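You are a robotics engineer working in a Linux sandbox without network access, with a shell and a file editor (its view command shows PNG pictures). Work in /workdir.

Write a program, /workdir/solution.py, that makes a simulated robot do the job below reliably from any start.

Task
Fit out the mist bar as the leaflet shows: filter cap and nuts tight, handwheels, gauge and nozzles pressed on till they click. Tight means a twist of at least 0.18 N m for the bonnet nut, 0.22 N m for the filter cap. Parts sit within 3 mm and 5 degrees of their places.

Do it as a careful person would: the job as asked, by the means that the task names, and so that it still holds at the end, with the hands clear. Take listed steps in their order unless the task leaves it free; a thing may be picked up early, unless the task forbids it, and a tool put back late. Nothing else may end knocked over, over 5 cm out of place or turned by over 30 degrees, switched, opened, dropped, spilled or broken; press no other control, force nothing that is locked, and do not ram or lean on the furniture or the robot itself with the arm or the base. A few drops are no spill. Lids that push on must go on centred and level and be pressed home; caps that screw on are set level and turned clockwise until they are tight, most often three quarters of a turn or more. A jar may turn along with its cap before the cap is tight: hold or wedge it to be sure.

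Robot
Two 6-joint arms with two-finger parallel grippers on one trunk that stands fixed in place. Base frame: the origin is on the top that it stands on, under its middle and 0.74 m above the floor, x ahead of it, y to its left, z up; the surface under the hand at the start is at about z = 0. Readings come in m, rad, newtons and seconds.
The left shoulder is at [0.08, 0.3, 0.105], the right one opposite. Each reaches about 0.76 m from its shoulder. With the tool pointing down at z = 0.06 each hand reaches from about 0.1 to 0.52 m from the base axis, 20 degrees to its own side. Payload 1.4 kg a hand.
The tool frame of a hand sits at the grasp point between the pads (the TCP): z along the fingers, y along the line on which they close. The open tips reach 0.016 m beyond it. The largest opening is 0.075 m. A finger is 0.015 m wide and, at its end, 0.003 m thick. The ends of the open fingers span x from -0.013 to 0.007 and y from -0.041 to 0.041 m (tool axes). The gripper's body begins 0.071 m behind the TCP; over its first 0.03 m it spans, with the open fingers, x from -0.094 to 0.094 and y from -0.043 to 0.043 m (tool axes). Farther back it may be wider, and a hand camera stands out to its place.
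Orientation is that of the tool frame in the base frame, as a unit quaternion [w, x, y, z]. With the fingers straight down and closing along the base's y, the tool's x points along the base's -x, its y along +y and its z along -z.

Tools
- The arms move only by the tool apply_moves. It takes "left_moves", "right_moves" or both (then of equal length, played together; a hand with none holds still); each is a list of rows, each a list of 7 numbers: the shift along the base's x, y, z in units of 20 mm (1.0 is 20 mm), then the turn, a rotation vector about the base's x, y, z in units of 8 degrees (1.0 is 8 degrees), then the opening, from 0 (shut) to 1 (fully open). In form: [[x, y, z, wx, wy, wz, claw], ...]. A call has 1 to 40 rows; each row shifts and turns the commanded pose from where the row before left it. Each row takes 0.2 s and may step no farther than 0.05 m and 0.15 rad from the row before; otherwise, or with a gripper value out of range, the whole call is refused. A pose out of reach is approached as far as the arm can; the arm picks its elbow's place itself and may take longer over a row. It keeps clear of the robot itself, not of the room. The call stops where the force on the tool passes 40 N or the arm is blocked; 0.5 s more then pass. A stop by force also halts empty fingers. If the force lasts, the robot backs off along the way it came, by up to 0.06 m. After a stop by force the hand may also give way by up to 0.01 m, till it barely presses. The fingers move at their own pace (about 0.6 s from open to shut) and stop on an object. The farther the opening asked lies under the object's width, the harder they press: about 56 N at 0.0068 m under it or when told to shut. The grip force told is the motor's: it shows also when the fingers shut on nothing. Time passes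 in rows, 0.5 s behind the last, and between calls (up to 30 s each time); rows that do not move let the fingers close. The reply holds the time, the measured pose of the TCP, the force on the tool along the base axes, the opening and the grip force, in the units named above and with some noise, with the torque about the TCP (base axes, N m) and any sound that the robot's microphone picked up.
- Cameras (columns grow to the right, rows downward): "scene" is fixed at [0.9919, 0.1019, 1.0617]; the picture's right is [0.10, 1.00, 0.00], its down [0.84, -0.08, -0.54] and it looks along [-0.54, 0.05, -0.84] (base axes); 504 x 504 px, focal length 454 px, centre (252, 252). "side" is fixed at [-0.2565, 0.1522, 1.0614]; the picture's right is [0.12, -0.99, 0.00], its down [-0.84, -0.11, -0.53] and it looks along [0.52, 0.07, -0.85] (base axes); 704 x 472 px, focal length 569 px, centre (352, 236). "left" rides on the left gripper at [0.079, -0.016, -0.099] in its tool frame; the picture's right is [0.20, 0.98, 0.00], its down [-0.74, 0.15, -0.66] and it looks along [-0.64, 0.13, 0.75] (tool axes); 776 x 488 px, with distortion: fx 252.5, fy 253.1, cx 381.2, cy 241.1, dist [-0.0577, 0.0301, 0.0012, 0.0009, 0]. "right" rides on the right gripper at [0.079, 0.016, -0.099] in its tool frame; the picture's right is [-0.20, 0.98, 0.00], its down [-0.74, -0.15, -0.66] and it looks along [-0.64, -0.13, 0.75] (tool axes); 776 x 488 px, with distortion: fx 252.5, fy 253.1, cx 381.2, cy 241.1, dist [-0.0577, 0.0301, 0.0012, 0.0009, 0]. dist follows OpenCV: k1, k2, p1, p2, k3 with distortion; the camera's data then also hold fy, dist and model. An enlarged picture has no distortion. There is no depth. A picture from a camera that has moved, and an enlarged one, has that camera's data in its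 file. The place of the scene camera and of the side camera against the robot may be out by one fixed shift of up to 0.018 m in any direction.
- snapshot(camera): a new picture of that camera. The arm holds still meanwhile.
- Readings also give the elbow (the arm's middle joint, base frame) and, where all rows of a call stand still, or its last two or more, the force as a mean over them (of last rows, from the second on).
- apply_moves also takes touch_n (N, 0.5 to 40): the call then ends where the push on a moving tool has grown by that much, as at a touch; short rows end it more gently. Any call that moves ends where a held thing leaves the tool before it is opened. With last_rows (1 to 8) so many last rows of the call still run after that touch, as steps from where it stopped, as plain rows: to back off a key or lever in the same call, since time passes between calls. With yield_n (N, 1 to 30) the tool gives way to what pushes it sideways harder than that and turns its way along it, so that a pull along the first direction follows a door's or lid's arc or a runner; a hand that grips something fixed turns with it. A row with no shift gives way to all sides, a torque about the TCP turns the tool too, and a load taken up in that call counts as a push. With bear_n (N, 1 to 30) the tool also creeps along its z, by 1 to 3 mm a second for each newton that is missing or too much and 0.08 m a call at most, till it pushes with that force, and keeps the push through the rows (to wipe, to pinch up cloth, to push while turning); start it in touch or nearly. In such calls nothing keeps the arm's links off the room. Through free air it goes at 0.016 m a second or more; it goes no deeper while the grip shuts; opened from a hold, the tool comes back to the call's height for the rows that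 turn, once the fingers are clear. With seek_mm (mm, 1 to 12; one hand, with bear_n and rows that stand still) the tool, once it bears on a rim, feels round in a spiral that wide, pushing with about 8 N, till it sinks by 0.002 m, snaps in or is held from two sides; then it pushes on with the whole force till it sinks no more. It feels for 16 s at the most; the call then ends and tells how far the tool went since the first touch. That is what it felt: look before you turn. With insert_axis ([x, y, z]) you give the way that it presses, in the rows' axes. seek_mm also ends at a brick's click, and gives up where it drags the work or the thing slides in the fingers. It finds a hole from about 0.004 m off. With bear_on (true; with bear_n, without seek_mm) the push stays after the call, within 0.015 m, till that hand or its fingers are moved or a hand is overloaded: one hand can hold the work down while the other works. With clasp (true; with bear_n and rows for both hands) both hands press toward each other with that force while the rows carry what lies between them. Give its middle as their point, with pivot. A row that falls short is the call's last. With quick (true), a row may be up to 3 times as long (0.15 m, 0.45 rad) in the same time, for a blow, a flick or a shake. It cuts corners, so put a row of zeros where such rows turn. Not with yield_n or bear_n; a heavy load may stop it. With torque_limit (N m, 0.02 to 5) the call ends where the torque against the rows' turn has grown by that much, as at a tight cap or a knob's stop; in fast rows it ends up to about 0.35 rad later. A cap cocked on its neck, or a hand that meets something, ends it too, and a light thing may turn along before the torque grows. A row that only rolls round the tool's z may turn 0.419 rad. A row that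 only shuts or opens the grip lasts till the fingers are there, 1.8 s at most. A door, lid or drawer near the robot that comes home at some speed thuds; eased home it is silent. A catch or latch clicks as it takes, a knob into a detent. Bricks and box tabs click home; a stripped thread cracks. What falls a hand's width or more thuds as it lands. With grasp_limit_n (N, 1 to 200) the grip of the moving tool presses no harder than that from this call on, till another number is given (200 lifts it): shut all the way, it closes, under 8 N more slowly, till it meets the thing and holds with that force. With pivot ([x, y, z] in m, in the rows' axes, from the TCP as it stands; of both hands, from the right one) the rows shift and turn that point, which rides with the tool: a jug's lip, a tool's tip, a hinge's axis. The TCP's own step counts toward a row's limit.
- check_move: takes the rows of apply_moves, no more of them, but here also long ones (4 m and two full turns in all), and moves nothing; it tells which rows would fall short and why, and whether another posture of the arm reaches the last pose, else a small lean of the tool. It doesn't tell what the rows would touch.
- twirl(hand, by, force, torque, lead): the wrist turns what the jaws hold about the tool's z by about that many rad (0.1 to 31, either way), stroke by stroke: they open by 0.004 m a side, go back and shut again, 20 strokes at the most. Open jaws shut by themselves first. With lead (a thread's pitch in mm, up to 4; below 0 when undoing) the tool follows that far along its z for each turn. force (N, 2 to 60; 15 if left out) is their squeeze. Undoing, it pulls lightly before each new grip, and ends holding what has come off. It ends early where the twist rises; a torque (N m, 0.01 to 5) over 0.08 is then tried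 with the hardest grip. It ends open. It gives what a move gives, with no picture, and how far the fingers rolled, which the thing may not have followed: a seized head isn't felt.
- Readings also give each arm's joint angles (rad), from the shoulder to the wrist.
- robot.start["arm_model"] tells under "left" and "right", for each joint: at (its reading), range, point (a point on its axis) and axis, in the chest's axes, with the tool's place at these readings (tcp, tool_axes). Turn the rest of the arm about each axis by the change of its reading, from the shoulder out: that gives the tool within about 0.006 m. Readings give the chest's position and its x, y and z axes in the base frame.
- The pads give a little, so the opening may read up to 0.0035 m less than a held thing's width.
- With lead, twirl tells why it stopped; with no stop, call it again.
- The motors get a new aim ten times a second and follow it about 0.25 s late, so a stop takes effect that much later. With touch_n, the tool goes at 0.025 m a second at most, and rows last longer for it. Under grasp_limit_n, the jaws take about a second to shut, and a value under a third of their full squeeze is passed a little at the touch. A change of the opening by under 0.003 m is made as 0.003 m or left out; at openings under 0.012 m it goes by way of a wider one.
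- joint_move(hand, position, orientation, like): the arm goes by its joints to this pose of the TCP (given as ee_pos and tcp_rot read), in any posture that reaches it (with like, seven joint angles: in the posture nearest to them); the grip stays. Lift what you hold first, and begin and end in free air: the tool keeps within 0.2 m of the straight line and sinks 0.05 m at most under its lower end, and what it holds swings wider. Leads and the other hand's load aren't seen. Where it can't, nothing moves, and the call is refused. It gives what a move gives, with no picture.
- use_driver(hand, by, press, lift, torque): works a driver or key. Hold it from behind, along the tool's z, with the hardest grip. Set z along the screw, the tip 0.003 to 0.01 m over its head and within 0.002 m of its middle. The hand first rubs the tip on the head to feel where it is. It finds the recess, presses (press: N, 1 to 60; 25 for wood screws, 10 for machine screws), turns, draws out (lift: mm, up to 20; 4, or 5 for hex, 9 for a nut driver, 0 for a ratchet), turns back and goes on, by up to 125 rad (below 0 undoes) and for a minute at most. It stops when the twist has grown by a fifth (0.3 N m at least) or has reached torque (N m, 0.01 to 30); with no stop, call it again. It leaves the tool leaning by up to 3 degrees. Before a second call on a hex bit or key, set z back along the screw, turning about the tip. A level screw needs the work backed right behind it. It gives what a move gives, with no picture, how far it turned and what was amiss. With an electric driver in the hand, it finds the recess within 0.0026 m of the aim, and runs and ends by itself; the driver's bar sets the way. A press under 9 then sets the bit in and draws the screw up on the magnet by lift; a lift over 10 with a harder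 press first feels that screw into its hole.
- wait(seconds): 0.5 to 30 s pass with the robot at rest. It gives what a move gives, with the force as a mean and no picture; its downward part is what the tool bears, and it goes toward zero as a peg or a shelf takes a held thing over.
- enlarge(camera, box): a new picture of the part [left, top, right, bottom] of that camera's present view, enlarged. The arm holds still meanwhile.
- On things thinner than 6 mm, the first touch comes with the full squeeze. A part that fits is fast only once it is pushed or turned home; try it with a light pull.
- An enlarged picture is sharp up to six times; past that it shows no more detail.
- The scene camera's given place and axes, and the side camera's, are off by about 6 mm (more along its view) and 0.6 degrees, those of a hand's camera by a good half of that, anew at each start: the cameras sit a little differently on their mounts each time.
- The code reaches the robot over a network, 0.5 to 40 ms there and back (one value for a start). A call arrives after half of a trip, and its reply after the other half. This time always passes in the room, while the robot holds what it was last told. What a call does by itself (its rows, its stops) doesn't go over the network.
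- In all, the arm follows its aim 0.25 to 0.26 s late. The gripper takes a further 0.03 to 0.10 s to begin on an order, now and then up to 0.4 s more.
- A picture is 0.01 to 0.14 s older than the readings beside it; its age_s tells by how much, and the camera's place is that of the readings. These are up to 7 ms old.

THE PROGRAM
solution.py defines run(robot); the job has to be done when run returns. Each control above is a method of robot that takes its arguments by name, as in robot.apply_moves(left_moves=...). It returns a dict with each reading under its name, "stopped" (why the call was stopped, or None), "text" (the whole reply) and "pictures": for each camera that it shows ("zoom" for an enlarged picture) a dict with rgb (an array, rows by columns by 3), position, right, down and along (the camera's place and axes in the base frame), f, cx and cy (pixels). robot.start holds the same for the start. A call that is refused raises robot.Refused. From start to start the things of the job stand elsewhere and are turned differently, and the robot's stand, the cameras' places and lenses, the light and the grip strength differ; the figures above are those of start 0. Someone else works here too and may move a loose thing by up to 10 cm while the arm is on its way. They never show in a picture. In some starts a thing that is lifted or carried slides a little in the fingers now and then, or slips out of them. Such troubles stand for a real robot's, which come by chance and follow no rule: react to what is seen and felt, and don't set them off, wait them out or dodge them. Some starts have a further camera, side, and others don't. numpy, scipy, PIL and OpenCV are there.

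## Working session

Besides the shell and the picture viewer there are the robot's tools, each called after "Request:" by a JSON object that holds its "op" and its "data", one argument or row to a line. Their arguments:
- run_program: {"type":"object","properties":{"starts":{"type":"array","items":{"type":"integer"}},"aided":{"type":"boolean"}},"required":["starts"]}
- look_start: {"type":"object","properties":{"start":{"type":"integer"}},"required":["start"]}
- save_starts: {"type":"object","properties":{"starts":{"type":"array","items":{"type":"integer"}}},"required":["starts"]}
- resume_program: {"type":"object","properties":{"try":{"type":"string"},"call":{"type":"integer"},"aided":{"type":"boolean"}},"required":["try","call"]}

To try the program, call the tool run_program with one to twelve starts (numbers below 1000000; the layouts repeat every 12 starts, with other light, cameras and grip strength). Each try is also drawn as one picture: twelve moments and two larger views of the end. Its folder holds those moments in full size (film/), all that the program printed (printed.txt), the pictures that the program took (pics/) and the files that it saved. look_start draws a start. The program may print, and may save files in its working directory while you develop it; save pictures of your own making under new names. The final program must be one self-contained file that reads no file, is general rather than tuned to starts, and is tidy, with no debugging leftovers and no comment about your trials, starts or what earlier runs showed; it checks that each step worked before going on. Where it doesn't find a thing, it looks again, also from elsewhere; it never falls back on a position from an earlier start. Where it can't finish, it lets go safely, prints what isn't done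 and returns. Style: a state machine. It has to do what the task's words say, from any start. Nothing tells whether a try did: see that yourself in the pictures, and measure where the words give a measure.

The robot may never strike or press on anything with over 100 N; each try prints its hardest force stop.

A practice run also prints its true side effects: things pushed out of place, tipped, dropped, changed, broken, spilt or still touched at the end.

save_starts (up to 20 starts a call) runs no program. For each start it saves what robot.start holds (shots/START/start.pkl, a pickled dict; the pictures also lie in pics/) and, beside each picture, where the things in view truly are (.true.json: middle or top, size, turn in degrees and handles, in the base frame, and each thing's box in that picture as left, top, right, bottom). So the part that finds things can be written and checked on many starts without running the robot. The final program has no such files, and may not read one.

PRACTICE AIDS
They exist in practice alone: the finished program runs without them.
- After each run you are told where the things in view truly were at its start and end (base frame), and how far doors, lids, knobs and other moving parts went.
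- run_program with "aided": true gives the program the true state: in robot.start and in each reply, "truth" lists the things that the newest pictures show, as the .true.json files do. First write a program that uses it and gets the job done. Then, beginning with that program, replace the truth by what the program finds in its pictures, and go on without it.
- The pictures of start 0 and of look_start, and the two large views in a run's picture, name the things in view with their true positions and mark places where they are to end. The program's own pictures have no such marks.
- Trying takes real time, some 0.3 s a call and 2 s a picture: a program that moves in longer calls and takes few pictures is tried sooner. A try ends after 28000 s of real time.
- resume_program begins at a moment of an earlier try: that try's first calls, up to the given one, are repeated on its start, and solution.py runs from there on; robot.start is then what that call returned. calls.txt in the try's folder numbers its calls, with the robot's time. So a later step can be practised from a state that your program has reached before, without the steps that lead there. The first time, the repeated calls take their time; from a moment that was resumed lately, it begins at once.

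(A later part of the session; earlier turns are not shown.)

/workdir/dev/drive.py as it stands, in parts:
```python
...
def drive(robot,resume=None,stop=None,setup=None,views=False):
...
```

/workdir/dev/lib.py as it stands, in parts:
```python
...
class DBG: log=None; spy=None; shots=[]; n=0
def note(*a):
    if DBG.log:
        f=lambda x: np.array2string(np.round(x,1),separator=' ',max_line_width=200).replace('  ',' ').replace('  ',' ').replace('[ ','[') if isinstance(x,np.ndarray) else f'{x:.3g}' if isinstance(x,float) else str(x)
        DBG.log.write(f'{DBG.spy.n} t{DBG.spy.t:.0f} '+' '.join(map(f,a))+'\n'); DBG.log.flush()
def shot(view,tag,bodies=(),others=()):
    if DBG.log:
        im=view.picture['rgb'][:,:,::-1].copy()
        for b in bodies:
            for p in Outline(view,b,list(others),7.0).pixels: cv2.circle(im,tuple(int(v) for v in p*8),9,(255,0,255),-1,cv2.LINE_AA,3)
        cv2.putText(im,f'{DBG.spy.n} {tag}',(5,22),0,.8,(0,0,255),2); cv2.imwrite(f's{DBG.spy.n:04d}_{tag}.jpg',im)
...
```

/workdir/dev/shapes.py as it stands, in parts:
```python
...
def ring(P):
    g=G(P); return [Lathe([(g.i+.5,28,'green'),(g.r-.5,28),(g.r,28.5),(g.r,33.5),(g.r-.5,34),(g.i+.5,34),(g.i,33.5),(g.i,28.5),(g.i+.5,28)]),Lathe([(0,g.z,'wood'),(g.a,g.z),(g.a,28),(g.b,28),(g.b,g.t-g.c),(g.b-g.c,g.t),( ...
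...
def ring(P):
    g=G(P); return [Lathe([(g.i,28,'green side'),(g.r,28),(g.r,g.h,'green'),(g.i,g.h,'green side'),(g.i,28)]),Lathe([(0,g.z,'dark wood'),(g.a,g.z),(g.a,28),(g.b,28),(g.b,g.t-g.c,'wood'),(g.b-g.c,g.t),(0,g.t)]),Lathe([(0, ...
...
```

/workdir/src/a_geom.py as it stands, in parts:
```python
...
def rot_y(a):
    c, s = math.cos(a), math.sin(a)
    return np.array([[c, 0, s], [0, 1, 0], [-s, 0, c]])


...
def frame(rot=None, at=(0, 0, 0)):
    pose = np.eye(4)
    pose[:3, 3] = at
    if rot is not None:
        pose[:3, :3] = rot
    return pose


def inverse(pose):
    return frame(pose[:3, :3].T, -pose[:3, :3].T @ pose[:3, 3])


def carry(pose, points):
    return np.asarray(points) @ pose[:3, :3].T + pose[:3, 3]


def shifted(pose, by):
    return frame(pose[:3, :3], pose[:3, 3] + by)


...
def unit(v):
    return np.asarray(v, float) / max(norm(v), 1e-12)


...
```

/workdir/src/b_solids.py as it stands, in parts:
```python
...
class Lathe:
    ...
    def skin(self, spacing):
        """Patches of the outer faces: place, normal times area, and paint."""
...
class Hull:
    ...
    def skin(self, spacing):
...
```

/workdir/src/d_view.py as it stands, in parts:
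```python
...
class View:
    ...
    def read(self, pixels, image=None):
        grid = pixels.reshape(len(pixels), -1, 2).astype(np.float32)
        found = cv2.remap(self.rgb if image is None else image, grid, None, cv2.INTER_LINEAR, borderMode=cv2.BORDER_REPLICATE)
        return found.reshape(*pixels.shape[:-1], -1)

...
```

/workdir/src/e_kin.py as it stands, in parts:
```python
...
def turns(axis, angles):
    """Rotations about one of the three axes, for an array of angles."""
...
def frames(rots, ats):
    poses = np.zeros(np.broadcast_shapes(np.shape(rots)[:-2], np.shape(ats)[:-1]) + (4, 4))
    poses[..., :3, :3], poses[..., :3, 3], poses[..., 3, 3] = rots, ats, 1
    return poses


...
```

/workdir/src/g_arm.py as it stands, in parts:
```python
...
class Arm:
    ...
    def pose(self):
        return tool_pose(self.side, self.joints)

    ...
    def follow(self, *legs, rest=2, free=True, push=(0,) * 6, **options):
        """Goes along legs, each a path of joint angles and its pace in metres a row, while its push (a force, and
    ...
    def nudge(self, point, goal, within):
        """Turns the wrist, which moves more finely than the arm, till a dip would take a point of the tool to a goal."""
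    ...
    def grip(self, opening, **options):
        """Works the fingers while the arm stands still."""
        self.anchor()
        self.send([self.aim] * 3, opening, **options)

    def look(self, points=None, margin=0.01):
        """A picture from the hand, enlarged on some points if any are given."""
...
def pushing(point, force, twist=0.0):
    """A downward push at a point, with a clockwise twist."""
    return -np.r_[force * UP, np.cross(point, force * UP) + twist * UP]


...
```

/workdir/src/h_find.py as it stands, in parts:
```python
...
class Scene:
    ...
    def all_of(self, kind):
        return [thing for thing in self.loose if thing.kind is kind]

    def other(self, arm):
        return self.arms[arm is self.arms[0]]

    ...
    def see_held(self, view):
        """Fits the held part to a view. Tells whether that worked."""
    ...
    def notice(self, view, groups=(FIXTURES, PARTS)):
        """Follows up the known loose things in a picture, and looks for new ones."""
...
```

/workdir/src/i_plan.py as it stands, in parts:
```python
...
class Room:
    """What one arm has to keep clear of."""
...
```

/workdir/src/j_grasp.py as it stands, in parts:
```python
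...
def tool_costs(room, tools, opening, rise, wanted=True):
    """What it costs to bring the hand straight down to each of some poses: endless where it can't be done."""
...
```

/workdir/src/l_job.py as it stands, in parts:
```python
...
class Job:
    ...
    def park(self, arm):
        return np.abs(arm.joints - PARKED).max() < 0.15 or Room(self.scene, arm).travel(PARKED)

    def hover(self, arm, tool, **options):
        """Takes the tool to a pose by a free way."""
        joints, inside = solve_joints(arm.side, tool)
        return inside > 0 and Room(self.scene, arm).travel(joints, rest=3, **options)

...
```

```bash
cd /workdir && cat src/l_job.py; cat dev/lib.py dev/drive.py dev/ckpt.py dev/spy.py dev/see.py; cat solution.py
```

```text
SQUEEZE = {SCREEN: 25, RING: 200}
RING_GRIP = 0.051
FIRMEST = {"lay": 12, "screw": 4, "press": 32}


class Job:
    """The state machine. Each state does one thing, checks it, and returns the state to go on with."""

    def __init__(self, robot):
        self.scene = Scene(robot)
        self.survey, self.chance = Survey(self.scene), np.random.default_rng(2)
        self.todo = [list(step) for step in STEPS]
        self.move = self.seat = self.tool = None
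        self.slip, self.misses, self.turned = np.eye(4), 0, 0.0

    def look_round(self):
        scene = self.scene
        if not (self.survey.find_bar() and self.survey.calibrate()):
            return None
        for _ in range(9):
            self.survey.look_further()
        scene.floor = 0
        return self.choose

    def choose(self):
        scene = self.scene
        self.todo = [step for step in self.todo if step]
        if not self.todo:
            return None
        self.seat = max(self.todo[0], key=lambda seat: min(norm((scene.bar @ seat.pose)[:3, 3] - shoulder(side)) for side in SIDES))
        self.move = plan_move(scene, self.seat, self.chance)
        if self.move is None:
            note('no move for', self.seat.kind.name)  #D
            self.todo[0].remove(self.seat)
            return self.choose
        m = self.move  #D
        note('MOVE', m.thing.kind.name, m.thing.middle * 1e3, m.arm.side, 'tilt', m.pick.grasps.tilt[m.grasp] / DEG, 'h', m.pick.grasps.height[m.grasp] * 1e3, 'skew', m.pick.skew / DEG, 'cost', m.cost, 'seat' if m.seat else 'table', (m.seat or m.put).pose[:3, 3] * 1e3)  #D
        return self.approach

    def park(self, arm):
        return np.abs(arm.joints - PARKED).max() < 0.15 or Room(self.scene, arm).travel(PARKED)

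    def hover(self, arm, tool, **options):
        """Takes the tool to a pose by a free way."""
        joints, inside = solve_joints(arm.side, tool)
        return inside > 0 and Room(self.scene, arm).travel(joints, rest=3, **options)

    def approach(self):
        scene, move = self.scene, self.move
        arm, thing, tool = move.arm, move.thing, move.pick.tool(move.grasp)
        self.park(scene.other(arm))
        arm.opening = move.pick.opening
        if not self.hover(arm, shifted(tool, RISE * UP)):
            thing.failures.append((arm, tool))
            return self.choose
        before = thing.middle
        for _ in range(3):
            view = scene.look(arm, thing.middle, 0.075)
            thing.blur = max(thing.blur, 3 * MM)
            scene.notice(view)
            shot(view, 'pick', [thing])  #D
            note('seen', thing in scene.loose, (thing.middle - before) * 1e3, 'blur', thing.blur * 1e3, 'arm off', step_between(shifted(tool, RISE * UP), arm.pose) * 1e3)  #D
            if thing not in scene.loose or norm(thing.middle - before) > 0.012:
                return self.choose
            wanted = levelled(thing.pose) @ inverse(move.pick.pose) @ tool
            self.tool = arm.unswung(wanted, (0, 0, 0.009))
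            if self.tool is not wanted:
                break
            arm.go(shifted(wanted, RISE * UP), rest=3)
        return self.grasp

    def grasp(self):
        scene, move = self.scene, self.move
        arm, thing, grasps = move.arm, move.thing, move.pick.grasps
        above = shifted(self.tool, 0.8 * RISE * UP)
        arm.follow((arm.line_to(above), 0.012), (arm.line_to(self.tool, above), 0.008))
        note('down', step_between(self.tool, arm.pose) * 1e3)  #D
        if arm.pose[2, 3] - self.tool[2, 3] > 1.5 * MM:
            arm.dip(np.zeros(3), arm.pose[2, 3] - self.tool[2, 3])
            note('down', step_between(self.tool, arm.pose) * 1e3)  #D
        tool = arm.pose
        if tool[2, 3] - self.tool[2, 3] > 3.5 * MM:
            return self.missed
        arm.grip(RING_GRIP * (thing.kind is RING), grasp_limit_n=SQUEEZE.get(thing.kind, 40))
        note('gap', arm.gap * 1e3, 'width', grasps.width[move.grasp] * 1e3, 'force', arm.reply[arm.side + '_grasp_force'], step_between(tool, arm.pose) * 1e3)  #D
        if abs(arm.gap + MM - grasps.width[move.grasp]) > 4 * MM + 0.008 * (thing.kind is RING):
            return self.missed
        seen = inverse(tool) @ levelled(thing.pose)
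        planned = grasps.in_tool[move.grasp]
        pinch = grasps.height[move.grasp] * UP
        axis = planned[:3, 2] if move.pick.skew else unit(seen[:3, 2] * [1, 0, 1])
        thing.in_tool = frame(turn_onto(planned[:3, 2], axis) @ planned[:3, :3], carry(seen, pinch) * [1, 0, 1]) @ frame(None, -pinch)
        thing.width = arm.gap
        scene.loose.remove(thing)
        arm.held = thing
        arm.go(shifted(arm.pose, RISE * UP), 0.012, rest=0, free=False)
        self.misses, self.turned = 0, 0.0
        return self.bring if self.holds() else self.lost

    def holds(self):
        arm = self.move.arm
        return arm.gap > 0.6 * arm.held.width

    def missed(self):
        move = self.move
        note('MISSED')  #D
        move.thing.failures.append((move.arm, self.tool))
        move.arm.grip(move.pick.opening)
        move.arm.go(shifted(move.arm.pose, RISE * UP), 0.012, free=False)
        move.thing.blur = 0.01
        self.scene.notice(self.scene.look(move.arm, move.thing.middle, 0.1))
        return self.choose

    def lost(self):
        arm = self.move.arm
        note('LOST', arm.gap * 1e3)  #D
        arm.held = None
        arm.grip(0.04)
        self.park(arm)
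        self.survey.look_further()
        return self.choose

    def goal(self):
        """The pose in which the held part is to end, as the arm's own readings have it."""
        move = self.move
        return self.slip @ self.scene.bar @ move.seat.pose if move.seat else move.put.pose

    def foot(self):
        """Where the held part's foot is against its goal, and how its axis leans."""
        part = inverse(self.goal()) @ self.move.arm.pose @ self.move.thing.in_tool
        return np.r_[part[:3, 3], part[:2, 2]]

    def tool_for(self, height, like=None):
        """The pose of the tool, near another, that holds the part in line over its goal with its foot so much higher."""
        goal, in_tool = shifted(self.goal(), height * UP), self.move.thing.in_tool
        part = (self.move.arm.pose if like is None else like) @ in_tool
        return frame(turn_onto(part[:3, 2], goal[:3, 2]) @ part[:3, :3], goal[:3, 3]) @ inverse(in_tool)

    def bring(self):
        scene, move = self.scene, self.move
        arm, seat = move.arm, move.seat
        self.slip = np.eye(4)
        if not self.hover(arm, self.tool_for(move.put.rise - 3 * MM, move.put.tool(move.grasp))) or not self.holds():
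            return self.lost
        if not seat:
            return self.put_down
        view = scene.look(arm)
        fit = scene.see_bar(view)
        self.slip = view.slip
        note('bar', fit and round(fit.match, 2), fit and round(fit.points), 'slip', (self.goal() - scene.bar @ seat.pose)[:3, 3] * 1e3)  #D
        return self.align

    def sight(self):
        """Measures the held part, and the post that it is to go on, in one picture."""
        scene, move = self.scene, self.move
        points = carry(move.arm.pose @ move.thing.in_tool, move.thing.kind.skin.points)
        if move.seat:
            points = np.r_[points, [carry(self.goal(), (min(move.seat.entry - 0.035, 0.03) - move.seat.home) * UP)]]
        view = scene.look(move.arm, points, 0.014)
        view.pose = inverse(self.slip) @ view.pose
        seen = scene.see_held(view)
        if move.seat and scene.see_seat(view, move.seat):
            self.slip = view.slip
        note('sight', self.foot() * 1e3, truth_of(self))  #D
        return seen

    def put_down(self):
        move = self.move
        self.sight()
        move.arm.go(self.tool_for(0), 0.008, free=False)
        move.thing.pose = levelled(move.put.pose)
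        self.scene.loose.append(move.thing)
        self.let_go()
        return self.choose

    def align(self):
        """Brings the part's foot over the mouth of its seat."""
        move = self.move
        arm, seat, mouth = move.arm, move.seat, move.seat.entry - move.seat.home
        for _ in range(6):
            self.sight()
            if not self.holds():
                return self.lost
            foot = self.foot()
            off, lean, height = norm(foot[:2]), norm(foot[3:]), foot[2] - mouth
            if off < 3.5 * MM and lean < 2 * DEG and 2.5 * MM < height < 0.012:
                return self.enter
            level = mouth + 7 * MM if off < 3.5 * MM or seat.over == seat.entry else max(foot[2], mouth + 7 * MM)
            arm.go(arm.unswung(self.tool_for(level), move.thing.in_tool[:3, 3]), 0.008, rest=3)
        return self.enter

    def enter(self):
        """Aims the foot finely and lowers it into the mouth."""
        move = self.move
        arm, seat, foot = move.arm, move.seat, move.thing.in_tool[:3, 3]
        mouth = seat.entry - seat.home
        aside = 1.5 * MM * (self.misses > 1) * rot_z(2.4 * self.misses)[0]
        arm.nudge(foot, carry(self.goal(), (mouth - MM) * UP + aside), 0.5 * MM)
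        note('nudged', self.foot() * 1e3)  #D
        for _ in range(2):
            arm.dip(foot, self.foot()[2] - mouth + 7 * MM)
            note('dipped', self.foot() * 1e3, 'depth', (mouth - self.foot()[2]) * 1e3)  #D
            if self.foot()[2] < mouth - 3.5 * MM:
                return self.push_home
        self.sight()  #D
        self.misses += 1
        arm.dip(foot, self.foot()[2] - mouth - 7 * MM)
        return self.align if self.misses < 5 else None

    def push_home(self):
        """Takes the part down its seat, and pushes harder while it sticks."""
        arm, seat, force = self.move.arm, self.move.seat, 0
        self.slip = shifted(self.slip, self.goal()[:3, :2] @ self.foot()[:2])
        arm.heard = ""
        while force <= FIRMEST[seat.fixing]:
            height = self.foot()[2]
            step = 3 * MM if force else np.clip(height - 2 * MM, 4 * MM, 0.012)
            arm.go(self.tool_for(height - step), 0.005, free=False, push=pushing(self.goal()[:3, 3], force))
            note('F', force, self.foot() * 1e3, arm.exerted()[:3], arm.heard)  #D
            if "click" in arm.heard or self.foot()[2] < -0.012:
                break
            force += 4 * (height - self.foot()[2] < 0.4 * step)
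        if seat.fixing == "screw":
            return self.screw
        self.let_go()
        return self.inspect

    def turning(self, angle):
        """The joint angles that turn the tool clockwise about the seat's axis."""
        arm, axis = self.move.arm, frame(None, self.goal()[:3, 3])
        angles = np.linspace(0, -angle, 2 + int(abs(angle) / (2 * DEG)))[1:]
        return solve_joints(arm.side, axis @ frames(turns(2, angles), np.zeros(3)) @ inverse(axis) @ arm.pose)[0]

    def room_to_turn(self, sign):
        arm, axis = self.move.arm, frame(None, self.goal()[:3, 3])
        tools = axis @ frames(turns(2, -sign * SPINS[1:19]), np.zeros(3)) @ inverse(axis) @ arm.pose
        return SPINS[np.cumprod(tool_costs(Room(self.scene, arm), tools, self.move.put.opening, 0) < 9).sum()]

    def screw(self):
        """One stroke: turns the part clockwise and, unless it is tight, takes a new grip further back."""
        move = self.move
        arm, angle = move.arm, self.room_to_turn(1)
        for _ in range(int(angle / (30 * DEG))):  #D
            arm.follow((self.turning(30 * DEG), 0.03), free=False, push=pushing(self.goal()[:3, 3], 4))  #D
            self.turned += 30 * DEG  #D
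            note('turn', self.turned / DEG, self.foot() * 1e3, 'exerted', arm.exerted()[:3], round(arm.exerted()[5], 2), 'read', round(arm.wrench[5], 2), arm.heard, truth_of(self))  #D
            if arm.exerted()[5] < -0.45:  #D
                self.turned = 99  #D
                break  #D
        if self.turned > 4 * math.pi or angle < 30 * DEG and self.room_to_turn(-1) < 30 * DEG:
            self.let_go()
            return self.inspect
        arm.follow(free=False)
        arm.grip(move.put.opening)
        arm.follow((self.turning(-self.room_to_turn(-1)), FAST))
        note('back', self.foot() * 1e3)  #D
        arm.grip(0, grasp_limit_n=15)
        note('regrip', arm.gap * 1e3, arm.reply[arm.side + '_grasp_force'], self.foot() * 1e3)  #D
        return self.screw

    def let_go(self):
        arm = self.move.arm
        arm.follow(free=False, rest=0)
        arm.grip(self.move.put.opening)
        arm.held = None
        arm.go(shifted(arm.pose, self.move.put.rise * UP), 0.012, free=False)

    def inspect(self):
        """Looks whether the part sits at its home."""
        scene, move = self.scene, self.move
        seat, thing = move.seat, move.thing
        view = scene.look(move.arm, carry(self.goal(), [(0, 0, thing.kind.height), (0, 0, 0.02 - seat.home)]), 0.03)
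        view.pose = inverse(self.slip) @ view.pose
        thing.pose = seat.pose
        scene.fitted.append(thing)
        scene.see_seat(view, seat)
        note('FITTED', thing.kind.name, truth_of(self))  #D
        self.todo[0].remove(seat)
        return self.choose
import glob,sys,pickle,os
os.environ['OMP_NUM_THREADS']=os.environ['OPENBLAS_NUM_THREADS']='1'
sys.path[:0]=['/workdir/dev','/workdir']
class DBG: log=None; spy=None; shots=[]; n=0
def note(*a):
    if DBG.log:
        f=lambda x: np.array2string(np.round(x,1),separator=' ',max_line_width=200).replace('  ',' ').replace('  ',' ').replace('[ ','[') if isinstance(x,np.ndarray) else f'{x:.3g}' if isinstance(x,float) else str(x)
        DBG.log.write(f'{DBG.spy.n} t{DBG.spy.t:.0f} '+' '.join(map(f,a))+'\n'); DBG.log.flush()
def shot(view,tag,bodies=(),others=()):
    if DBG.log:
        im=view.picture['rgb'][:,:,::-1].copy()
        for b in bodies:
            for p in Outline(view,b,list(others),7.0).pixels: cv2.circle(im,tuple(int(v) for v in p*8),9,(255,0,255),-1,cv2.LINE_AA,3)
        cv2.putText(im,f'{DBG.spy.n} {tag}',(5,22),0,.8,(0,0,255),2); cv2.imwrite(f's{DBG.spy.n:04d}_{tag}.jpg',im)
for _f in sorted(glob.glob('/workdir/src/*.py')): exec(compile(open(_f).read(),_f,'exec'))
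cv2.setNumThreads(1)
np.set_printoptions(precision=4,suppress=True,linewidth=170)
def truth_of(job):
    """true place of the listed thing of the moved kind that is nearest to the seat: in the bar frame against the seat's xy"""
    T=DBG.spy and getattr(DBG.spy,'truth',None); m=job.move
    if not T or not m.seat: return ''
    if isinstance(T,dict): T=T.get('things',[])
    key=m.thing.kind.name.split()[-1]; c=[t for t in T if key in t['name'] and 'centre' in t]
    if not c: return ''
    at=(job.scene.bar@m.seat.pose)[:3,3]; g=lambda t: np.array(t['centre'])
    t=min(c,key=lambda t:norm(g(t)[:2]-at[:2]))
    if norm(g(t)[:2]-at[:2])>.03: return ''
    return 'TRUE %s z%s yaw %s tilt %s'%(np.round(((g(t)-at)@job.scene.bar[:3,:3])[:2]*1e3),np.round(np.array(t.get('foot_top_z',[0]))*1e3),t.get('yaw'),t.get('tilt'))
"""Practice driver: checkpoints and logs around the state machine."""
import lib,ckpt,time,traceback,os,glob
from lib import *
from spy import Spy,keep_view
def drive(robot,resume=None,stop=None,setup=None,views=False):
    R=Spy(robot); DBG.spy=R; DBG.log=open('log.txt','w'); t0=time.time(); store=[]
    if resume:
        job,name,R.n=ckpt.load(resume,R)
        for a in job.scene.arms:
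            if a.side+'_ee_pos' in robot.start: a.take(robot.start)
    else: job,name=Job(R),'look_round'
    if views:
        look=lib.Scene.look
        def look2(s,arm,points=None,margin=.01):
            v=look(s,arm,points,margin); keep_view(v,'full' if points is None else 'zoom',store,s); store[-1]['n']=R.n; return v
        lib.Scene.look=look2
    if setup: name=setup(job) or name
    state=getattr(job,name)
    try:
        while state:
            name=state.__name__; ckpt.save((job,name,R.n),f'c{R.n:04d}_{name}.pkl'); note('>',name)
            if stop and stop(job,name): break
            state=state()
    except Exception:
        note(traceback.format_exc()); print(traceback.format_exc()[-600:])
    finally:
        note('real',round(time.time()-t0),'robot',round(R.spent),'cpu',round(time.process_time()))
        pickle.dump(dict(views=store,log=R.log,start=robot.start,state=job.scene.calibration.state),open('log.pkl','wb'))
"""Pickles job state, keeping the identity of module constants."""
import pickle,lib,numpy as np
def table():
    t={}
    for k in lib.FIXTURES+lib.PARTS: t['k'+k.name]=k; t['s'+k.name]=k.solids
    for i,st in enumerate(lib.STEPS):
        for j,s in enumerate(st): t[f'seat{i}{j}']=s
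    return t
def save(obj,path):
    ids={id(v):k for k,v in table().items()}
    class P(pickle.Pickler):
        def persistent_id(s,o):
            if id(o) in ids: return ids[id(o)]
            if type(o).__name__=='Spy' or getattr(o,'__name__','')=='Fake': return 'robot'
            if isinstance(o,lib.View) or (callable(o) and type(o).__name__=='function' and '<locals>' in o.__qualname__): return 'none'
            if isinstance(o,np.ndarray) and o.dtype==np.uint8 and o.ndim==3: return 'img%d,%d'%o.shape[:2]
            if isinstance(o,lib.Grasps): return 'g'+[k.name for k in lib.PARTS if lib.grasps_of(k) is o][0]
    P(open(path,'wb')).dump(obj)
def load(path,robot=None):
    t=table()
    class U(pickle.Unpickler):
        def persistent_load(s,k):
            if k=='robot': return robot
            if k=='none': return None
            if k.startswith('img'): return np.zeros((*map(int,k[3:].split(',')),3),np.uint8)
            if k[0]=='g': return lib.grasps_of(t['k'+k[1:]])
            return t[k]
    return U(open(path,'rb')).load()
"""Practice-only instrumentation."""
import pickle,time,cv2,numpy as np
class Spy:
    def __init__(s,robot): s.robot=robot; s.start=robot.start; s.Refused=robot.Refused; s.log=[]; s.n=0; s.t=0; s.spent=0; s.last=robot.start
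    def __getattr__(s,name):
        def call(**k):
            t=time.time(); r=getattr(s.robot,name)(**k); s.spent+=time.time()-t; s.n+=1; s.t=r.get('time_s',s.t); s.last=r; s.truth=r.get('truth',getattr(s,'truth',None))
            s.log.append(dict(n=s.n,name=name,args=k,r={a:b for a,b in r.items() if a not in('pictures',)}))
            return r
        return call
def keep_view(view,tag,store,scene):
    p={k:v for k,v in view.picture.items() if k!='rgb'}
    store.append(dict(tag=tag,pic=p,png=cv2.imencode('.png',view.picture['rgb'])[1],pose=view.pose.copy(),side=view.arm.side,reading=view.reading,gap=view.gap,other=view.other_joints,state=scene.calibration.state.copy()))
"""see.py RUN cols scale pattern... : montage of debug shots"""
import sys,glob,os; sys.path.insert(0,'/workdir')
import cv2; from mont import mont
os.path.exists('/workdir/v/m.png') and os.remove('/workdir/v/m.png')
fs=[f for d in sys.argv[1].split(',') for p in sys.argv[4:] for f in sorted(glob.glob(f'/workdir/runs/{d}/s*{p}*.jpg'))]
mont([cv2.resize(cv2.imread(f),None,fx=float(sys.argv[3]),fy=float(sys.argv[3]),interpolation=cv2.INTER_AREA) for f in fs],int(sys.argv[2]),'/workdir/v/m.png')
import sys; sys.path.insert(0,'/workdir/dev')
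from drive import *
def experiment(self):
    arm=self.move.arm; sc=self.scene; L=sc.other(arm); P=self.move.thing.middle
    room=Room(sc,L); ch=np.random.default_rng(0); q=ch.uniform(LOWEST+.1,HIGHEST-.1,(60000,6))
    cam=tool_pose('left',q)@L.camera_in_tool(); d=P-cam[:,:3,3]; dist=np.linalg.norm(d,axis=1); u=d/dist[:,None]
    loc=np.einsum('nji,nj->ni',cam[:,:3,:3],u); fw=unit(self.tool[:3,2]*[1,1,0])
    ok=(loc[:,2]>.75)&(loc[:,1]<-.1)&(u[:,2]>-.35)&(dist<.33)&(np.abs(u@fw)>.55)&(u@fw<0)
    if ok.sum()<5: ok=(loc[:,2]>.75)&(loc[:,1]<-.1)&(u[:,2]>-.35)&(dist<.33)
    q,dist=q[ok],dist[ok]; a,b=room.clear(q,room.tool_balls()); ok=(a>.025)&(b>.02); q=q[ok][np.argsort(dist[ok])]
    for qq in q[:8]:
        if room.travel(qq): break
    def low(): return carry(arm.pose,[(x,y,.016) for x in (-.007,.007) for y in (-.035,.035)])[:,2]*1e3
    def show(tag):
        v=sc.look(L,P,.035); shot(v,tag); note(tag,'gap',arm.gap*1e3,arm.reply[arm.side+'_grasp_force'],low(),[(t['centre'],t['tilt'],t['foot_top_z']) for t in (DBG.spy.truth or []) if 'ring' in t['name']])
    above = shifted(self.tool, 0.8 * RISE * UP)
    arm.follow((arm.line_to(above), 0.012), (arm.line_to(shifted(self.tool,-.001*UP), above), 0.008))
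    show('open')
    arm.grip(0,grasp_limit_n=15); show('shut')
    for i in range(7):
        arm.dip(np.zeros(3),-.002); show('up')
        if arm.gap<.01: break
Job.experiment=experiment
def run(robot): drive(robot,resume='/workdir/runs/018_start6/c0095_grasp.pkl',setup=lambda job:'experiment')
```

```bash
cd /workdir
grep -n "MOVE\|> " runs/018_start6/log.txt | cut -c1-150 | awk 'NR<40' ; grep -n "MOVE" runs/018_start6/log.txt | cut -c1-140; ls runs/018_start6/*screw* | tr '\n' ' ' | sed 's/runs\/018_start6\///g'
```

```text
1:0 t0 > look_round
2:52 t138 > choose
3:52 t138 MOVE filter screen [514.4 -153.7 30.4] right tilt 15 h 62 skew 0 cost 2 seat [-135. 0. 39.]
4:52 t138 > approach
8:62 t162 > grasp
11:65 t171 > bring
13:67 t175 > align
17:68 t175 > enter
21:73 t183 > push_home
32:86 t210 > inspect
35:87 t210 > choose
36:87 t210 MOVE sealing ring [464.4 65.6 31.1] right tilt -30 h 4 skew 0 cost 3.88 seat [-135.  0. 64.5]
37:87 t210 > approach
41:95 t228 > grasp
45:98 t236 > bring
46:100 t241 > lost
48:106 t258 > choose
50:106 t258 > choose
51:106 t258 MOVE filter cap [329.4 250.3 16.8] right tilt 37.5 h 17.5 skew 0 cost 1.07 seat [-135.  0. 70.5]
52:106 t258 > approach
54:109 t266 > choose
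55:109 t266 MOVE filter cap [340.3 242.2 20.7] right tilt 37.5 h 17.5 skew 0 cost 1.07 seat [-135.  0. 70.5]
56:109 t266 > approach
58:111 t268 > grasp
61:114 t277 > bring
63:116 t282 > align
70:119 t284 > enter
73:121 t288 > push_home
76:123 t293 > screw
81:130 t311 > inspect
84:131 t311 > choose
85:131 t311 MOVE cartridge [279.5 -382.6 29.1] right tilt 0 h 44 skew 0 cost 8.4e-09 seat [0. 0. 38.5]
86:131 t311 > approach
88:133 t318 > grasp
91:136 t326 > bring
93:138 t334 > align
97:139 t334 > enter
100:145 t343 > push_home
108:155 t362 > inspect
3:52 t138 MOVE filter screen [514.4 -153.7 30.4] right tilt 15 h 62 skew 0 cost 2 seat [-135. 0. 39.]
36:87 t210 MOVE sealing ring [464.4 65.6 31.1] right tilt -30 h 4 skew 0 cost 3.88 seat [-135.  0. 64.5]
51:106 t258 MOVE filter cap [329.4 250.3 16.8] right tilt 37.5 h 17.5 skew 0 cost 1.07 seat [-135.  0. 70.5]
55:109 t266 MOVE filter cap [340.3 242.2 20.7] right tilt 37.5 h 17.5 skew 0 cost 1.07 seat [-135.  0. 70.5]
85:131 t311 MOVE cartridge [279.5 -382.6 29.1] right tilt 0 h 44 skew 0 cost 8.4e-09 seat [0. 0. 38.5]
112:156 t362 MOVE cartridge [325. -639.4 29.1] right tilt 0 h 44 skew 0 cost 6.17e-06 seat [210. 0. 38.5]
144:186 t428 MOVE cartridge [477.1 -585.6 28.1] right tilt -15 h 44 skew 0 cost 0.276 seat [70. 0. 38.5]
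207:240 t520 MOVE cartridge [590.3 -630.7 28. ] right tilt 45 h 44 skew 0 cost 1.54 seat [140. 0. 38.5]
261:290 t604 MOVE bonnet nut [208.6 -547.4 9.4] right tilt 0 h 10.7 skew 0 cost 0.6 seat [0. 0. 55.]
335:364 t796 MOVE bonnet nut [252.2 -462.4 7.7] right tilt 0 h 10.7 skew 0 cost 0.618 seat [210. 0. 55.]
405:438 t984 MOVE bonnet nut [256. -275.7 7.4] right tilt 0 h 10.7 skew 0 cost 0.647 seat [70. 0. 55.]
464:495 t1132 MOVE bonnet nut [211.6 -102. 18.2] right tilt 67.5 h 6.33 skew 0 cost 6.57 seat [140. 0. 55.]
468:497 t1136 MOVE bonnet nut [206.8 -87.3 8.3] right tilt 0 h 10.7 skew 0 cost 0.6 seat [140. 0. 55.]
536:569 t1316 MOVE handwheel [267.7 -184.2 22. ] right tilt 0 h 2 skew 0 cost 1.33e-08 seat [0. 0. 85.]
585:612 t1422 MOVE handwheel [179.3 -195.2 21.9] right tilt 0 h 5.47 skew 0 cost 0.0561 seat [210. 0. 85.]
589:616 t1431 MOVE handwheel [146.5 -76.9 9.2] right tilt 0 h 8.93 skew 0 cost 0.357 seat [210. 0. 85.]
622:649 t1494 MOVE handwheel [209.2 40.6 7.7] right tilt 0 h 8.93 skew 0 cost 0.897 seat [70. 0. 85.]
654:679 t1552 MOVE handwheel [201. -275.7 7.5] right tilt 0 h 8.93 skew 0 cost 1.06 seat [140. 0. 85.]
c0123_screw.pkl c0309_screw.pkl c0320_screw.pkl c0331_screw.pkl c0342_screw.pkl c0353_screw.pkl c0385_screw.pkl c0396_screw.pkl c0407_screw.pkl c0418_screw.pkl c0428_screw.pkl c0453_screw.pkl c0464_screw.pkl c0475_screw.pkl c0486_screw.pkl c0517_screw.pkl c0526_screw.pkl c0537_screw.pkl c0548_screw.pkl c0559_screw.pkl 
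```

```bash
cd /workdir && cat > solution.py <<'E'
import sys; sys.path.insert(0,'/workdir/dev')
from drive import *
def experiment(self):
    arm=self.move.arm; sc=self.scene; ring=self.move.thing; R=self.tool[:3,:3]; Y=unit(R[:,1]*[1,1,0])
    corner=np.array([max((-.0065,.0065),key=lambda x:-x*R[2,0]),0,.0155])
    def tool(r,z,centre): return frame(R,centre*[1,1,0]+r*Y+z*UP-R@corner)
    def where(): c=carry(arm.pose,corner)-ring.pose[:3,3]*[1,1,0]; return np.array([c@Y,c@np.cross(UP,Y),c[2]])*1e3
    def show(tag,m=.04):
        v=sc.look(arm,carry(arm.pose,corner)-.015*Y,m); shot(v,tag); note(tag,'gap',arm.gap*1e3,arm.reply[arm.side+'_grasp_force'],where(),[(t['centre'],t['tilt'],t['foot_top_z']) for t in (DBG.spy.truth or []) if 'ring' in t['name']]); return v
    arm.opening=.0125
    arm.go(tool(.0275,.043,ring.pose[:3,3]),.01,rest=3)
    v=show('over'); b=ring.pose[:3,3].copy(); ring.blur=.003; sc.notice(v); note('ring moved',(ring.pose[:3,3]-b)*1e3, ring.pose[:3,3]*1e3,[ (t.kind.name,(carry(t.pose,(.03,0,0))-ring.pose[:3,3])*1e3) for t in sc.all_of(SMALL_RACK)])
    inner=corner-[0,(arm.gap/2+.0015)*np.sign(R[:,1]@Y),0]
    goal=ring.pose[:3,3]*[1,1,0]+.0198*Y+.034*UP
    arm.nudge(inner,goal,.0004); note('nudged',where())
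    arm.dip(inner,carry(arm.pose,corner)[2]-.029); show('dipped')
    for i in range(4):
        if carry(arm.pose,corner)[2]<.0315: break
        arm.go(shifted(arm.pose,.0012*Y-.001*UP),.004,free=False,push=pushing(goal,2.5)); show('slid')
    arm.follow(free=False)
    arm.grip(0,grasp_limit_n=25); show('shut')
    arm.go(shifted(arm.pose,.03*UP),.008,free=False); show('up',.05)
    ring.in_tool=inverse(tool(.0247,.0305,np.zeros(3)))@frame(None,(0,0,.028)); ring.width=arm.gap; sc.loose.remove(ring); arm.held=ring
    self.corner=corner
    return self.bring
Job.experiment=experiment
def run(robot): drive(robot,resume='/workdir/runs/018_start6/c0095_grasp.pkl',setup=lambda job:'experiment',stop=lambda j,n:n=='bring')
E
```

```text
(no output)
```

Request:
{"op": "resume_program", "data": {
  "try": "018_start6",
  "call": 95,
  "aided": true
}}

```text
start 6: the program ran to its end; ended at 248 s after 14 calls; force stops 0; side effects: none; picture: runs/027_start6/film.png
truly, at the start (base frame, m): valve cartridge middle [0.599, -0.626, 0.029], turned -43.0 degrees; valve cartridge middle [0.284, -0.382, 0.029], turned -150.0 degrees; valve cartridge middle [0.33, -0.638, 0.029], turned 156.0 degrees; valve cartridge middle [0.484, -0.582, 0.029], turned -95.0 degrees; filter screen middle [0.513, -0.147, 0.031], turned -178.0 degrees; sealing ring middle [0.459, 0.061, 0.031], turned -103.0 degrees; bonnet nut middle [0.256, -0.275, 0.008], turned 88.0 degrees; red handwheel middle [0.143, -0.08, 0.008], turned -80.0 degrees; blue mist nozzle middle [0.139, -0.43, 0.009], turned -106.0 degrees; bonnet nut middle [0.204, -0.087, 0.008], turned -101.0 degrees; red handwheel middle [0.261, -0.189, 0.008], turned 118.0 degrees; orange mist nozzle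 middle [0.577, -0.509, 0.009], turned 42.0 degrees; bonnet nut middle [0.257, -0.462, 0.008], turned 171.0 degrees; red handwheel middle [0.184, -0.204, 0.008], turned -121.0 degrees; orange mist nozzle middle [0.463, -0.364, 0.009], turned -81.0 degrees; bonnet nut middle [0.214, -0.549, 0.008], turned -21.0 degrees
truly, at the end (base frame, m): valve cartridge middle [0.599, -0.626, 0.029], turned -43.0 degrees; valve cartridge middle [0.284, -0.382, 0.029], turned -150.0 degrees; valve cartridge middle [0.33, -0.638, 0.029], turned 156.0 degrees; valve cartridge middle [0.484, -0.582, 0.029], turned -95.0 degrees; filter screen middle [0.35, -0.055, 0.071], turned 173.0 degrees; sealing ring middle [0.459, 0.058, 0.031], turned -97.0 degrees; bonnet nut middle [0.256, -0.275, 0.008], turned 88.0 degrees; red handwheel middle [0.143, -0.08, 0.008], turned -80.0 degrees; blue mist nozzle middle [0.139, -0.43, 0.009], turned -106.0 degrees; bonnet nut middle [0.204, -0.087, 0.008], turned -101.0 degrees; red handwheel middle [0.261, -0.189, 0.008], turned 118.0 degrees; orange mist nozzle middle [0.577, -0.509, 0.009], turned 42.0 degrees; bonnet nut middle [0.257, -0.462, 0.008], turned 171.0 degrees; red handwheel middle [0.184, -0.204, 0.008], turned -121.0 degrees; orange mist nozzle middle [0.463, -0.364, 0.009], turned -81.0 degrees; bonnet nut middle [0.214, -0.549, 0.008], turned -21.0 degrees
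```

```bash
cd /workdir && cut -c1-220 runs/027_start6/log.txt; python3 dev/see.py 027_start6 3 0.6 ''
```

```text
95 t0 > experiment
97 t233 over gap 12.1 0 [26.5 -1. 40.8] [([0.459, 0.061, 0.031], 0, [0.028, 0.034])]
97 t233 ring moved [-2.8 2.2 -0.2] [464.6 57.3 27.8] [('ring rack', array([  3.1794,   3.0604, -27.4396]))]
102 t240 nudged [26.2 0.2 39.1]
104 t242 dipped gap 12.1 0 [27.6 -0.2 30.9] [([0.459, 0.061, 0.031], 0, [0.028, 0.034])]
107 t245 shut gap 0.8 0 [28.1 0.6 32. ] [([0.459, 0.058, 0.031], 4, [0.026, 0.036])]
109 t248 up gap 0.8 0 [28.3 0.6 61.9] [([0.459, 0.058, 0.031], 3, [0.026, 0.036])]
109 t248 > bring
109 t248 real 16 robot 15 cpu 2
```

View /workdir/v/m.png

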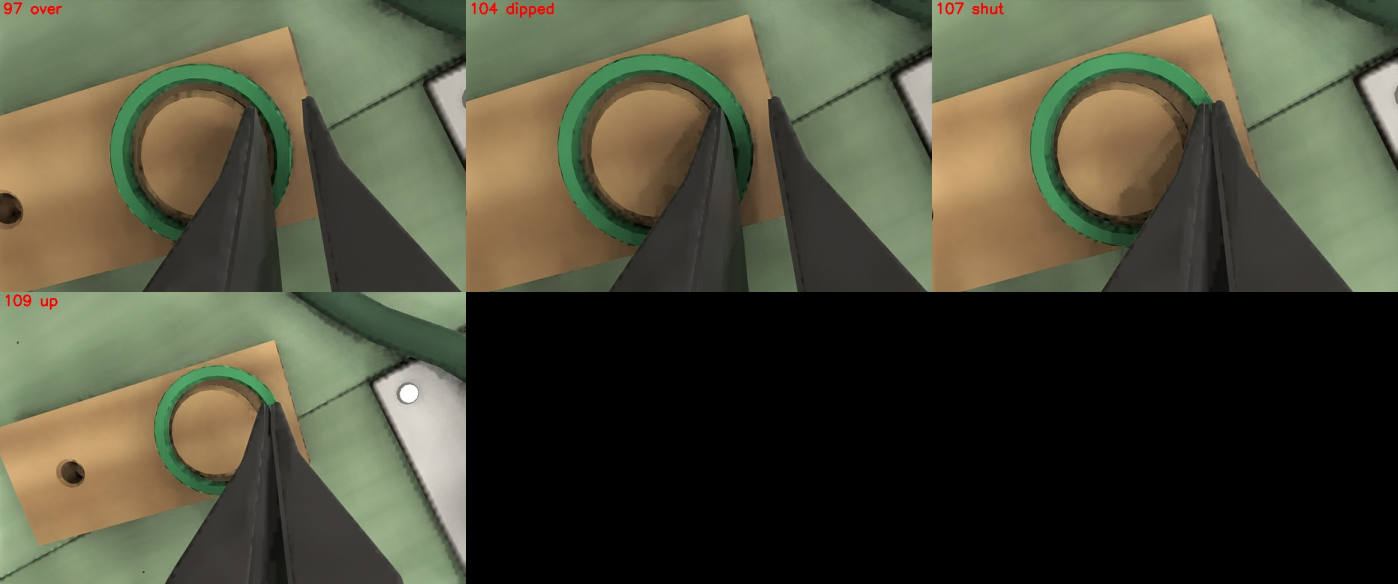

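```bash
cd /workdir
python3 - <<'E'
s=open('solution.py').read()
s=s.replace("arm.opening=.0125","arm.opening=.0085").replace("tool(.0275,.043","tool(.0255,.041").replace("carry(arm.pose,corner)[2]-.029)","carry(arm.pose,corner)[2]-.0245)").replace("<.0315: break","<.029: break")
s=s.replace("""    return self.bring
""","""    self.scene.see_held(sc.look(arm,carry(arm.pose@ring.in_tool,RING.skin.points),.014)); note('in tool',ring.in_tool[:3,3]*1e3,(arm.pose@ring.in_tool)[:3,2]*1e3)
    return self.bring
""")
open('solution.py','w').write(s)
E
```

```text
(no output)
```

Request:
{"op": "resume_program", "data": {
  "try": "018_start6",
  "call": 95,
  "aided": true
}}

```text
start 6: the program ran to its end; ended at 247 s after 15 calls; force stops 0; side effects: none; picture: runs/028_start6/film.png
truly, at the start (base frame, m): valve cartridge middle [0.599, -0.626, 0.029], turned -43.0 degrees; valve cartridge middle [0.284, -0.382, 0.029], turned -150.0 degrees; valve cartridge middle [0.33, -0.638, 0.029], turned 156.0 degrees; valve cartridge middle [0.484, -0.582, 0.029], turned -95.0 degrees; filter screen middle [0.513, -0.147, 0.031], turned -178.0 degrees; sealing ring middle [0.459, 0.061, 0.031], turned -103.0 degrees; bonnet nut middle [0.256, -0.275, 0.008], turned 88.0 degrees; red handwheel middle [0.143, -0.08, 0.008], turned -80.0 degrees; blue mist nozzle middle [0.139, -0.43, 0.009], turned -106.0 degrees; bonnet nut middle [0.204, -0.087, 0.008], turned -101.0 degrees; red handwheel middle [0.261, -0.189, 0.008], turned 118.0 degrees; orange mist nozzle middle [0.577, -0.509, 0.009], turned 42.0 degrees; bonnet nut middle [0.257, -0.462, 0.008], turned 171.0 degrees; red handwheel middle [0.184, -0.204, 0.008], turned -121.0 degrees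; orange mist nozzle middle [0.463, -0.364, 0.009], turned -81.0 degrees; bonnet nut middle [0.214, -0.549, 0.008], turned -21.0 degrees
truly, at the end (base frame, m): valve cartridge middle [0.599, -0.626, 0.029], turned -43.0 degrees; valve cartridge middle [0.284, -0.382, 0.029], turned -150.0 degrees; valve cartridge middle [0.33, -0.638, 0.029], turned 156.0 degrees; valve cartridge middle [0.484, -0.582, 0.029], turned -95.0 degrees; filter screen middle [0.35, -0.055, 0.071], turned 173.0 degrees; sealing ring middle [0.46, 0.062, 0.031], turned -93.0 degrees; bonnet nut middle [0.256, -0.275, 0.008], turned 88.0 degrees; red handwheel middle [0.143, -0.08, 0.008], turned -80.0 degrees; blue mist nozzle middle [0.139, -0.43, 0.009], turned -106.0 degrees; bonnet nut middle [0.204, -0.087, 0.008], turned -101.0 degrees; red handwheel middle [0.261, -0.189, 0.008], turned 118.0 degrees; orange mist nozzle middle [0.577, -0.509, 0.009], turned 42.0 degrees; bonnet nut middle [0.257, -0.462, 0.008], turned 171.0 degrees; red handwheel middle [0.184, -0.204, 0.008], turned -121.0 degrees; orange mist nozzle middle [0.463, -0.364, 0.009], turned -81.0 degrees; bonnet nut middle [0.214, -0.549, 0.008], turned -21.0 degrees
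```

```bash
cd /workdir && cut -c1-220 runs/028_start6/log.txt; python3 dev/see.py 028_start6 3 0.5 ''
```

```text
95 t0 > experiment
97 t233 over gap 8.6 0 [24.1 -0.9 38.8] [([0.459, 0.061, 0.031], 0, [0.028, 0.034])]
97 t233 ring moved [-2.9 2.3 -0.3] [464.6 57.3 27.8] [('ring rack', array([ -1.0937,   0.1018, -27.6759]))]
102 t240 nudged [25.9 -0.1 36.9]
104 t242 dipped gap 8.6 0 [27.3 -0.5 27.7] [([0.459, 0.058, 0.031], 5, [0.026, 0.037])]
107 t245 shut gap 3.5 23.7 [26.5 1.3 30.4] [([0.46, 0.058, 0.031], 1, [0.028, 0.035])]
108 t247 cut short: stopped in row 5 (right hand): the held thing left the tool; the commanded pose is now the measured one []
109 t247 up gap 0 45.2 [26.4 1.5 48.9] [([0.46, 0.062, 0.031], 0, [0.028, 0.034])]
110 t247 held 1 0.24 29 [-2.4 -0.1 -0.1 0.9 63.5 -9.1]
110 t247 held 3 0.52 60 [-3.4 0.1 3.7 2.9 212.4 -1.6]
110 t247 in tool [-11.2 -24.6 21.3] [-172.2 86.2 981.3]
110 t247 > bring
110 t247 real 17 robot 16 cpu 2
```

View /workdir/v/m.png

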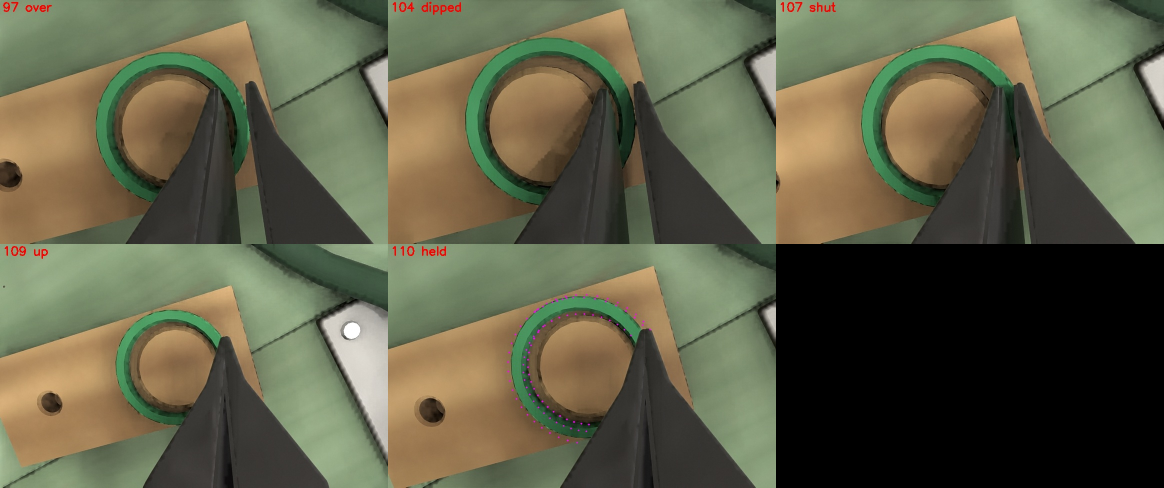

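```bash
cd /workdir && cat > solution.py <<'E'
import sys; sys.path.insert(0,'/workdir/dev')
from drive import *
def wall(tilt,side,depth):
    R=rot_y(math.pi+tilt); pts=np.concatenate([np.linspace(a,b,60) for a,b in zip(PAD,np.roll(PAD,-1,0))]); p=np.c_[pts[:,0],0*pts[:,0],pts[:,1]]@R
    low=p[:,2].min(); x=p[p[:,2]<low+depth,0]
    return frame(R,R@np.array([(x.min()+x.max())/2,side*.0247,low+depth-.006])), (x.max()-x.min())/2, R@np.array([(x.min()+x.max())/2,0,low])
def experiment(self):
    sc=self.scene; ring=self.move.thing
    def tr(): return [(t['centre'],t['tilt'],t['foot_top_z']) for t in (DBG.spy.truth or []) if 'ring' in t['name']]
    for tilt,force in ((12,25),(45,25),(12,8),(45,8),(12,60)):
        best=None
        for arm in sc.arms:
            for side in (1,-1):
                it,half,tip=wall(tilt*DEG,side,.0055)
                tools=frames(turns(2,SPINS),ring.pose[:3,3]+.01*UP)@inverse(it)
                c=tool_costs(Room(sc,arm,[ring]),tools,.009,RISE)+6*tools[:,2,1]**2+(side*SIDES[arm.side]>0)*.5
                if best is None or c.min()<best[0]: best=(c.min(),arm,it,half,tip,tools[c.argmin()],side)
        c,arm,it,half,tip,tool,side=best; note('VARIANT',tilt,force,arm.side,side,'cost',c,'half',half*1e3)
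        if not np.isfinite(c): continue
        self.park(sc.other(arm)); arm.opening=.0085; Y=-side*tool[:3,1]
        if not self.hover(arm,shifted(tool,.02*UP)): note('no way'); continue
        def where(): c=carry(arm.pose,tip)-ring.pose[:3,3]*[1,1,0]; return np.array([c@Y,c@np.cross(UP,Y),c[2]])*1e3
        def show(tag,m=.04,keep=True):
            v=sc.look(arm,carry(arm.pose,tip)-.015*Y,m); keep and shot(v,tag); note(tag,'gap',arm.gap*1e3,arm.reply[arm.side+'_grasp_force'],where(),tr()); return v
        for k in range(2):
            v=show('over',keep=k); ring.blur=.004; sc.notice(v); ring=sc.all_of(RING)[0]
            tool=frame(tool[:3,:3],ring.pose[:3,3])@frame(None,-it[:3,3])
            if k==0: arm.go(shifted(tool,.0095*UP),.01,rest=3)
        arm.nudge(tip,ring.pose[:3,3]*[1,1,0]+.0255*Y+.033*UP,.0004); note('nudged',where())
        arm.dip(tip,carry(arm.pose,tip)[2]-.026); show('dipped')
        for i in range(3):
            if carry(arm.pose,tip)[2]<.0295: break
            arm.go(shifted(arm.pose,.001*Y-.001*UP),.004,free=False,push=pushing(carry(arm.pose,tip),2.5)); show('slid',keep=False)
        arm.grip(0,grasp_limit_n=force); show('shut')
        for i in range(4):
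            arm.go(shifted(arm.pose,(.004,.004,.005,.02)[i]*UP),.004,free=False); show('up',.05,keep=i in(1,3))
            if arm.gap<.002: break
        else: break
        arm.grip(.02); arm.go(shifted(arm.pose,.03*UP))
Job.experiment=experiment
def run(robot): drive(robot,resume='/workdir/runs/018_start6/c0095_grasp.pkl',setup=lambda job:'experiment',stop=lambda j,n:n=='bring')
E
```

```text
(no output)
```

Request:
{"op": "resume_program", "data": {
  "try": "018_start6",
  "call": 95,
  "aided": true
}}

```text
start 6: the program ran to its end; ended at 261 s after 18 calls; force stops 0; side effects: none; picture: runs/029_start6/film.png
truly, at the start (base frame, m): valve cartridge middle [0.599, -0.626, 0.029], turned -43.0 degrees; valve cartridge middle [0.284, -0.382, 0.029], turned -150.0 degrees; valve cartridge middle [0.33, -0.638, 0.029], turned 156.0 degrees; valve cartridge middle [0.484, -0.582, 0.029], turned -95.0 degrees; filter screen middle [0.513, -0.147, 0.031], turned -178.0 degrees; sealing ring middle [0.459, 0.061, 0.031], turned -103.0 degrees; bonnet nut middle [0.256, -0.275, 0.008], turned 88.0 degrees; red handwheel middle [0.143, -0.08, 0.008], turned -80.0 degrees; blue mist nozzle middle [0.139, -0.43, 0.009], turned -106.0 degrees; bonnet nut middle [0.204, -0.087, 0.008], turned -101.0 degrees; red handwheel middle [0.261, -0.189, 0.008], turned 118.0 degrees; orange mist nozzle middle [0.577, -0.509, 0.009], turned 42.0 degrees; bonnet nut middle [0.257, -0.462, 0.008], turned 171.0 degrees; red handwheel middle [0.184, -0.204, 0.008], turned -121.0 degrees; orange mist nozzle middle [0.463, -0.364, 0.009], turned -81.0 degrees; bonnet nut middle [0.214, -0.549, 0.008], turned -21.0 degrees
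truly, at the end (base frame, m): valve cartridge middle [0.599, -0.626, 0.029], turned -43.0 degrees; valve cartridge middle [0.284, -0.382, 0.029], turned -150.0 degrees; valve cartridge middle [0.33, -0.638, 0.029], turned 156.0 degrees; valve cartridge middle [0.484, -0.582, 0.029], turned -95.0 degrees; filter screen middle [0.35, -0.055, 0.071], turned 173.0 degrees; sealing ring middle [0.469, 0.065, 0.031], turned -93.0 degrees; bonnet nut middle [0.256, -0.275, 0.008], turned 88.0 degrees; red handwheel middle [0.143, -0.08, 0.008], turned -80.0 degrees; blue mist nozzle middle [0.139, -0.43, 0.009], turned -106.0 degrees; bonnet nut middle [0.204, -0.087, 0.008], turned -101.0 degrees; red handwheel middle [0.261, -0.189, 0.008], turned 118.0 degrees; orange mist nozzle middle [0.577, -0.509, 0.009], turned 42.0 degrees; bonnet nut middle [0.257, -0.462, 0.008], turned 171.0 degrees; red handwheel middle [0.184, -0.204, 0.008], turned -121.0 degrees; orange mist nozzle middle [0.463, -0.364, 0.009], turned -81.0 degrees; bonnet nut middle [0.214, -0.549, 0.008], turned -21.0 degrees
```

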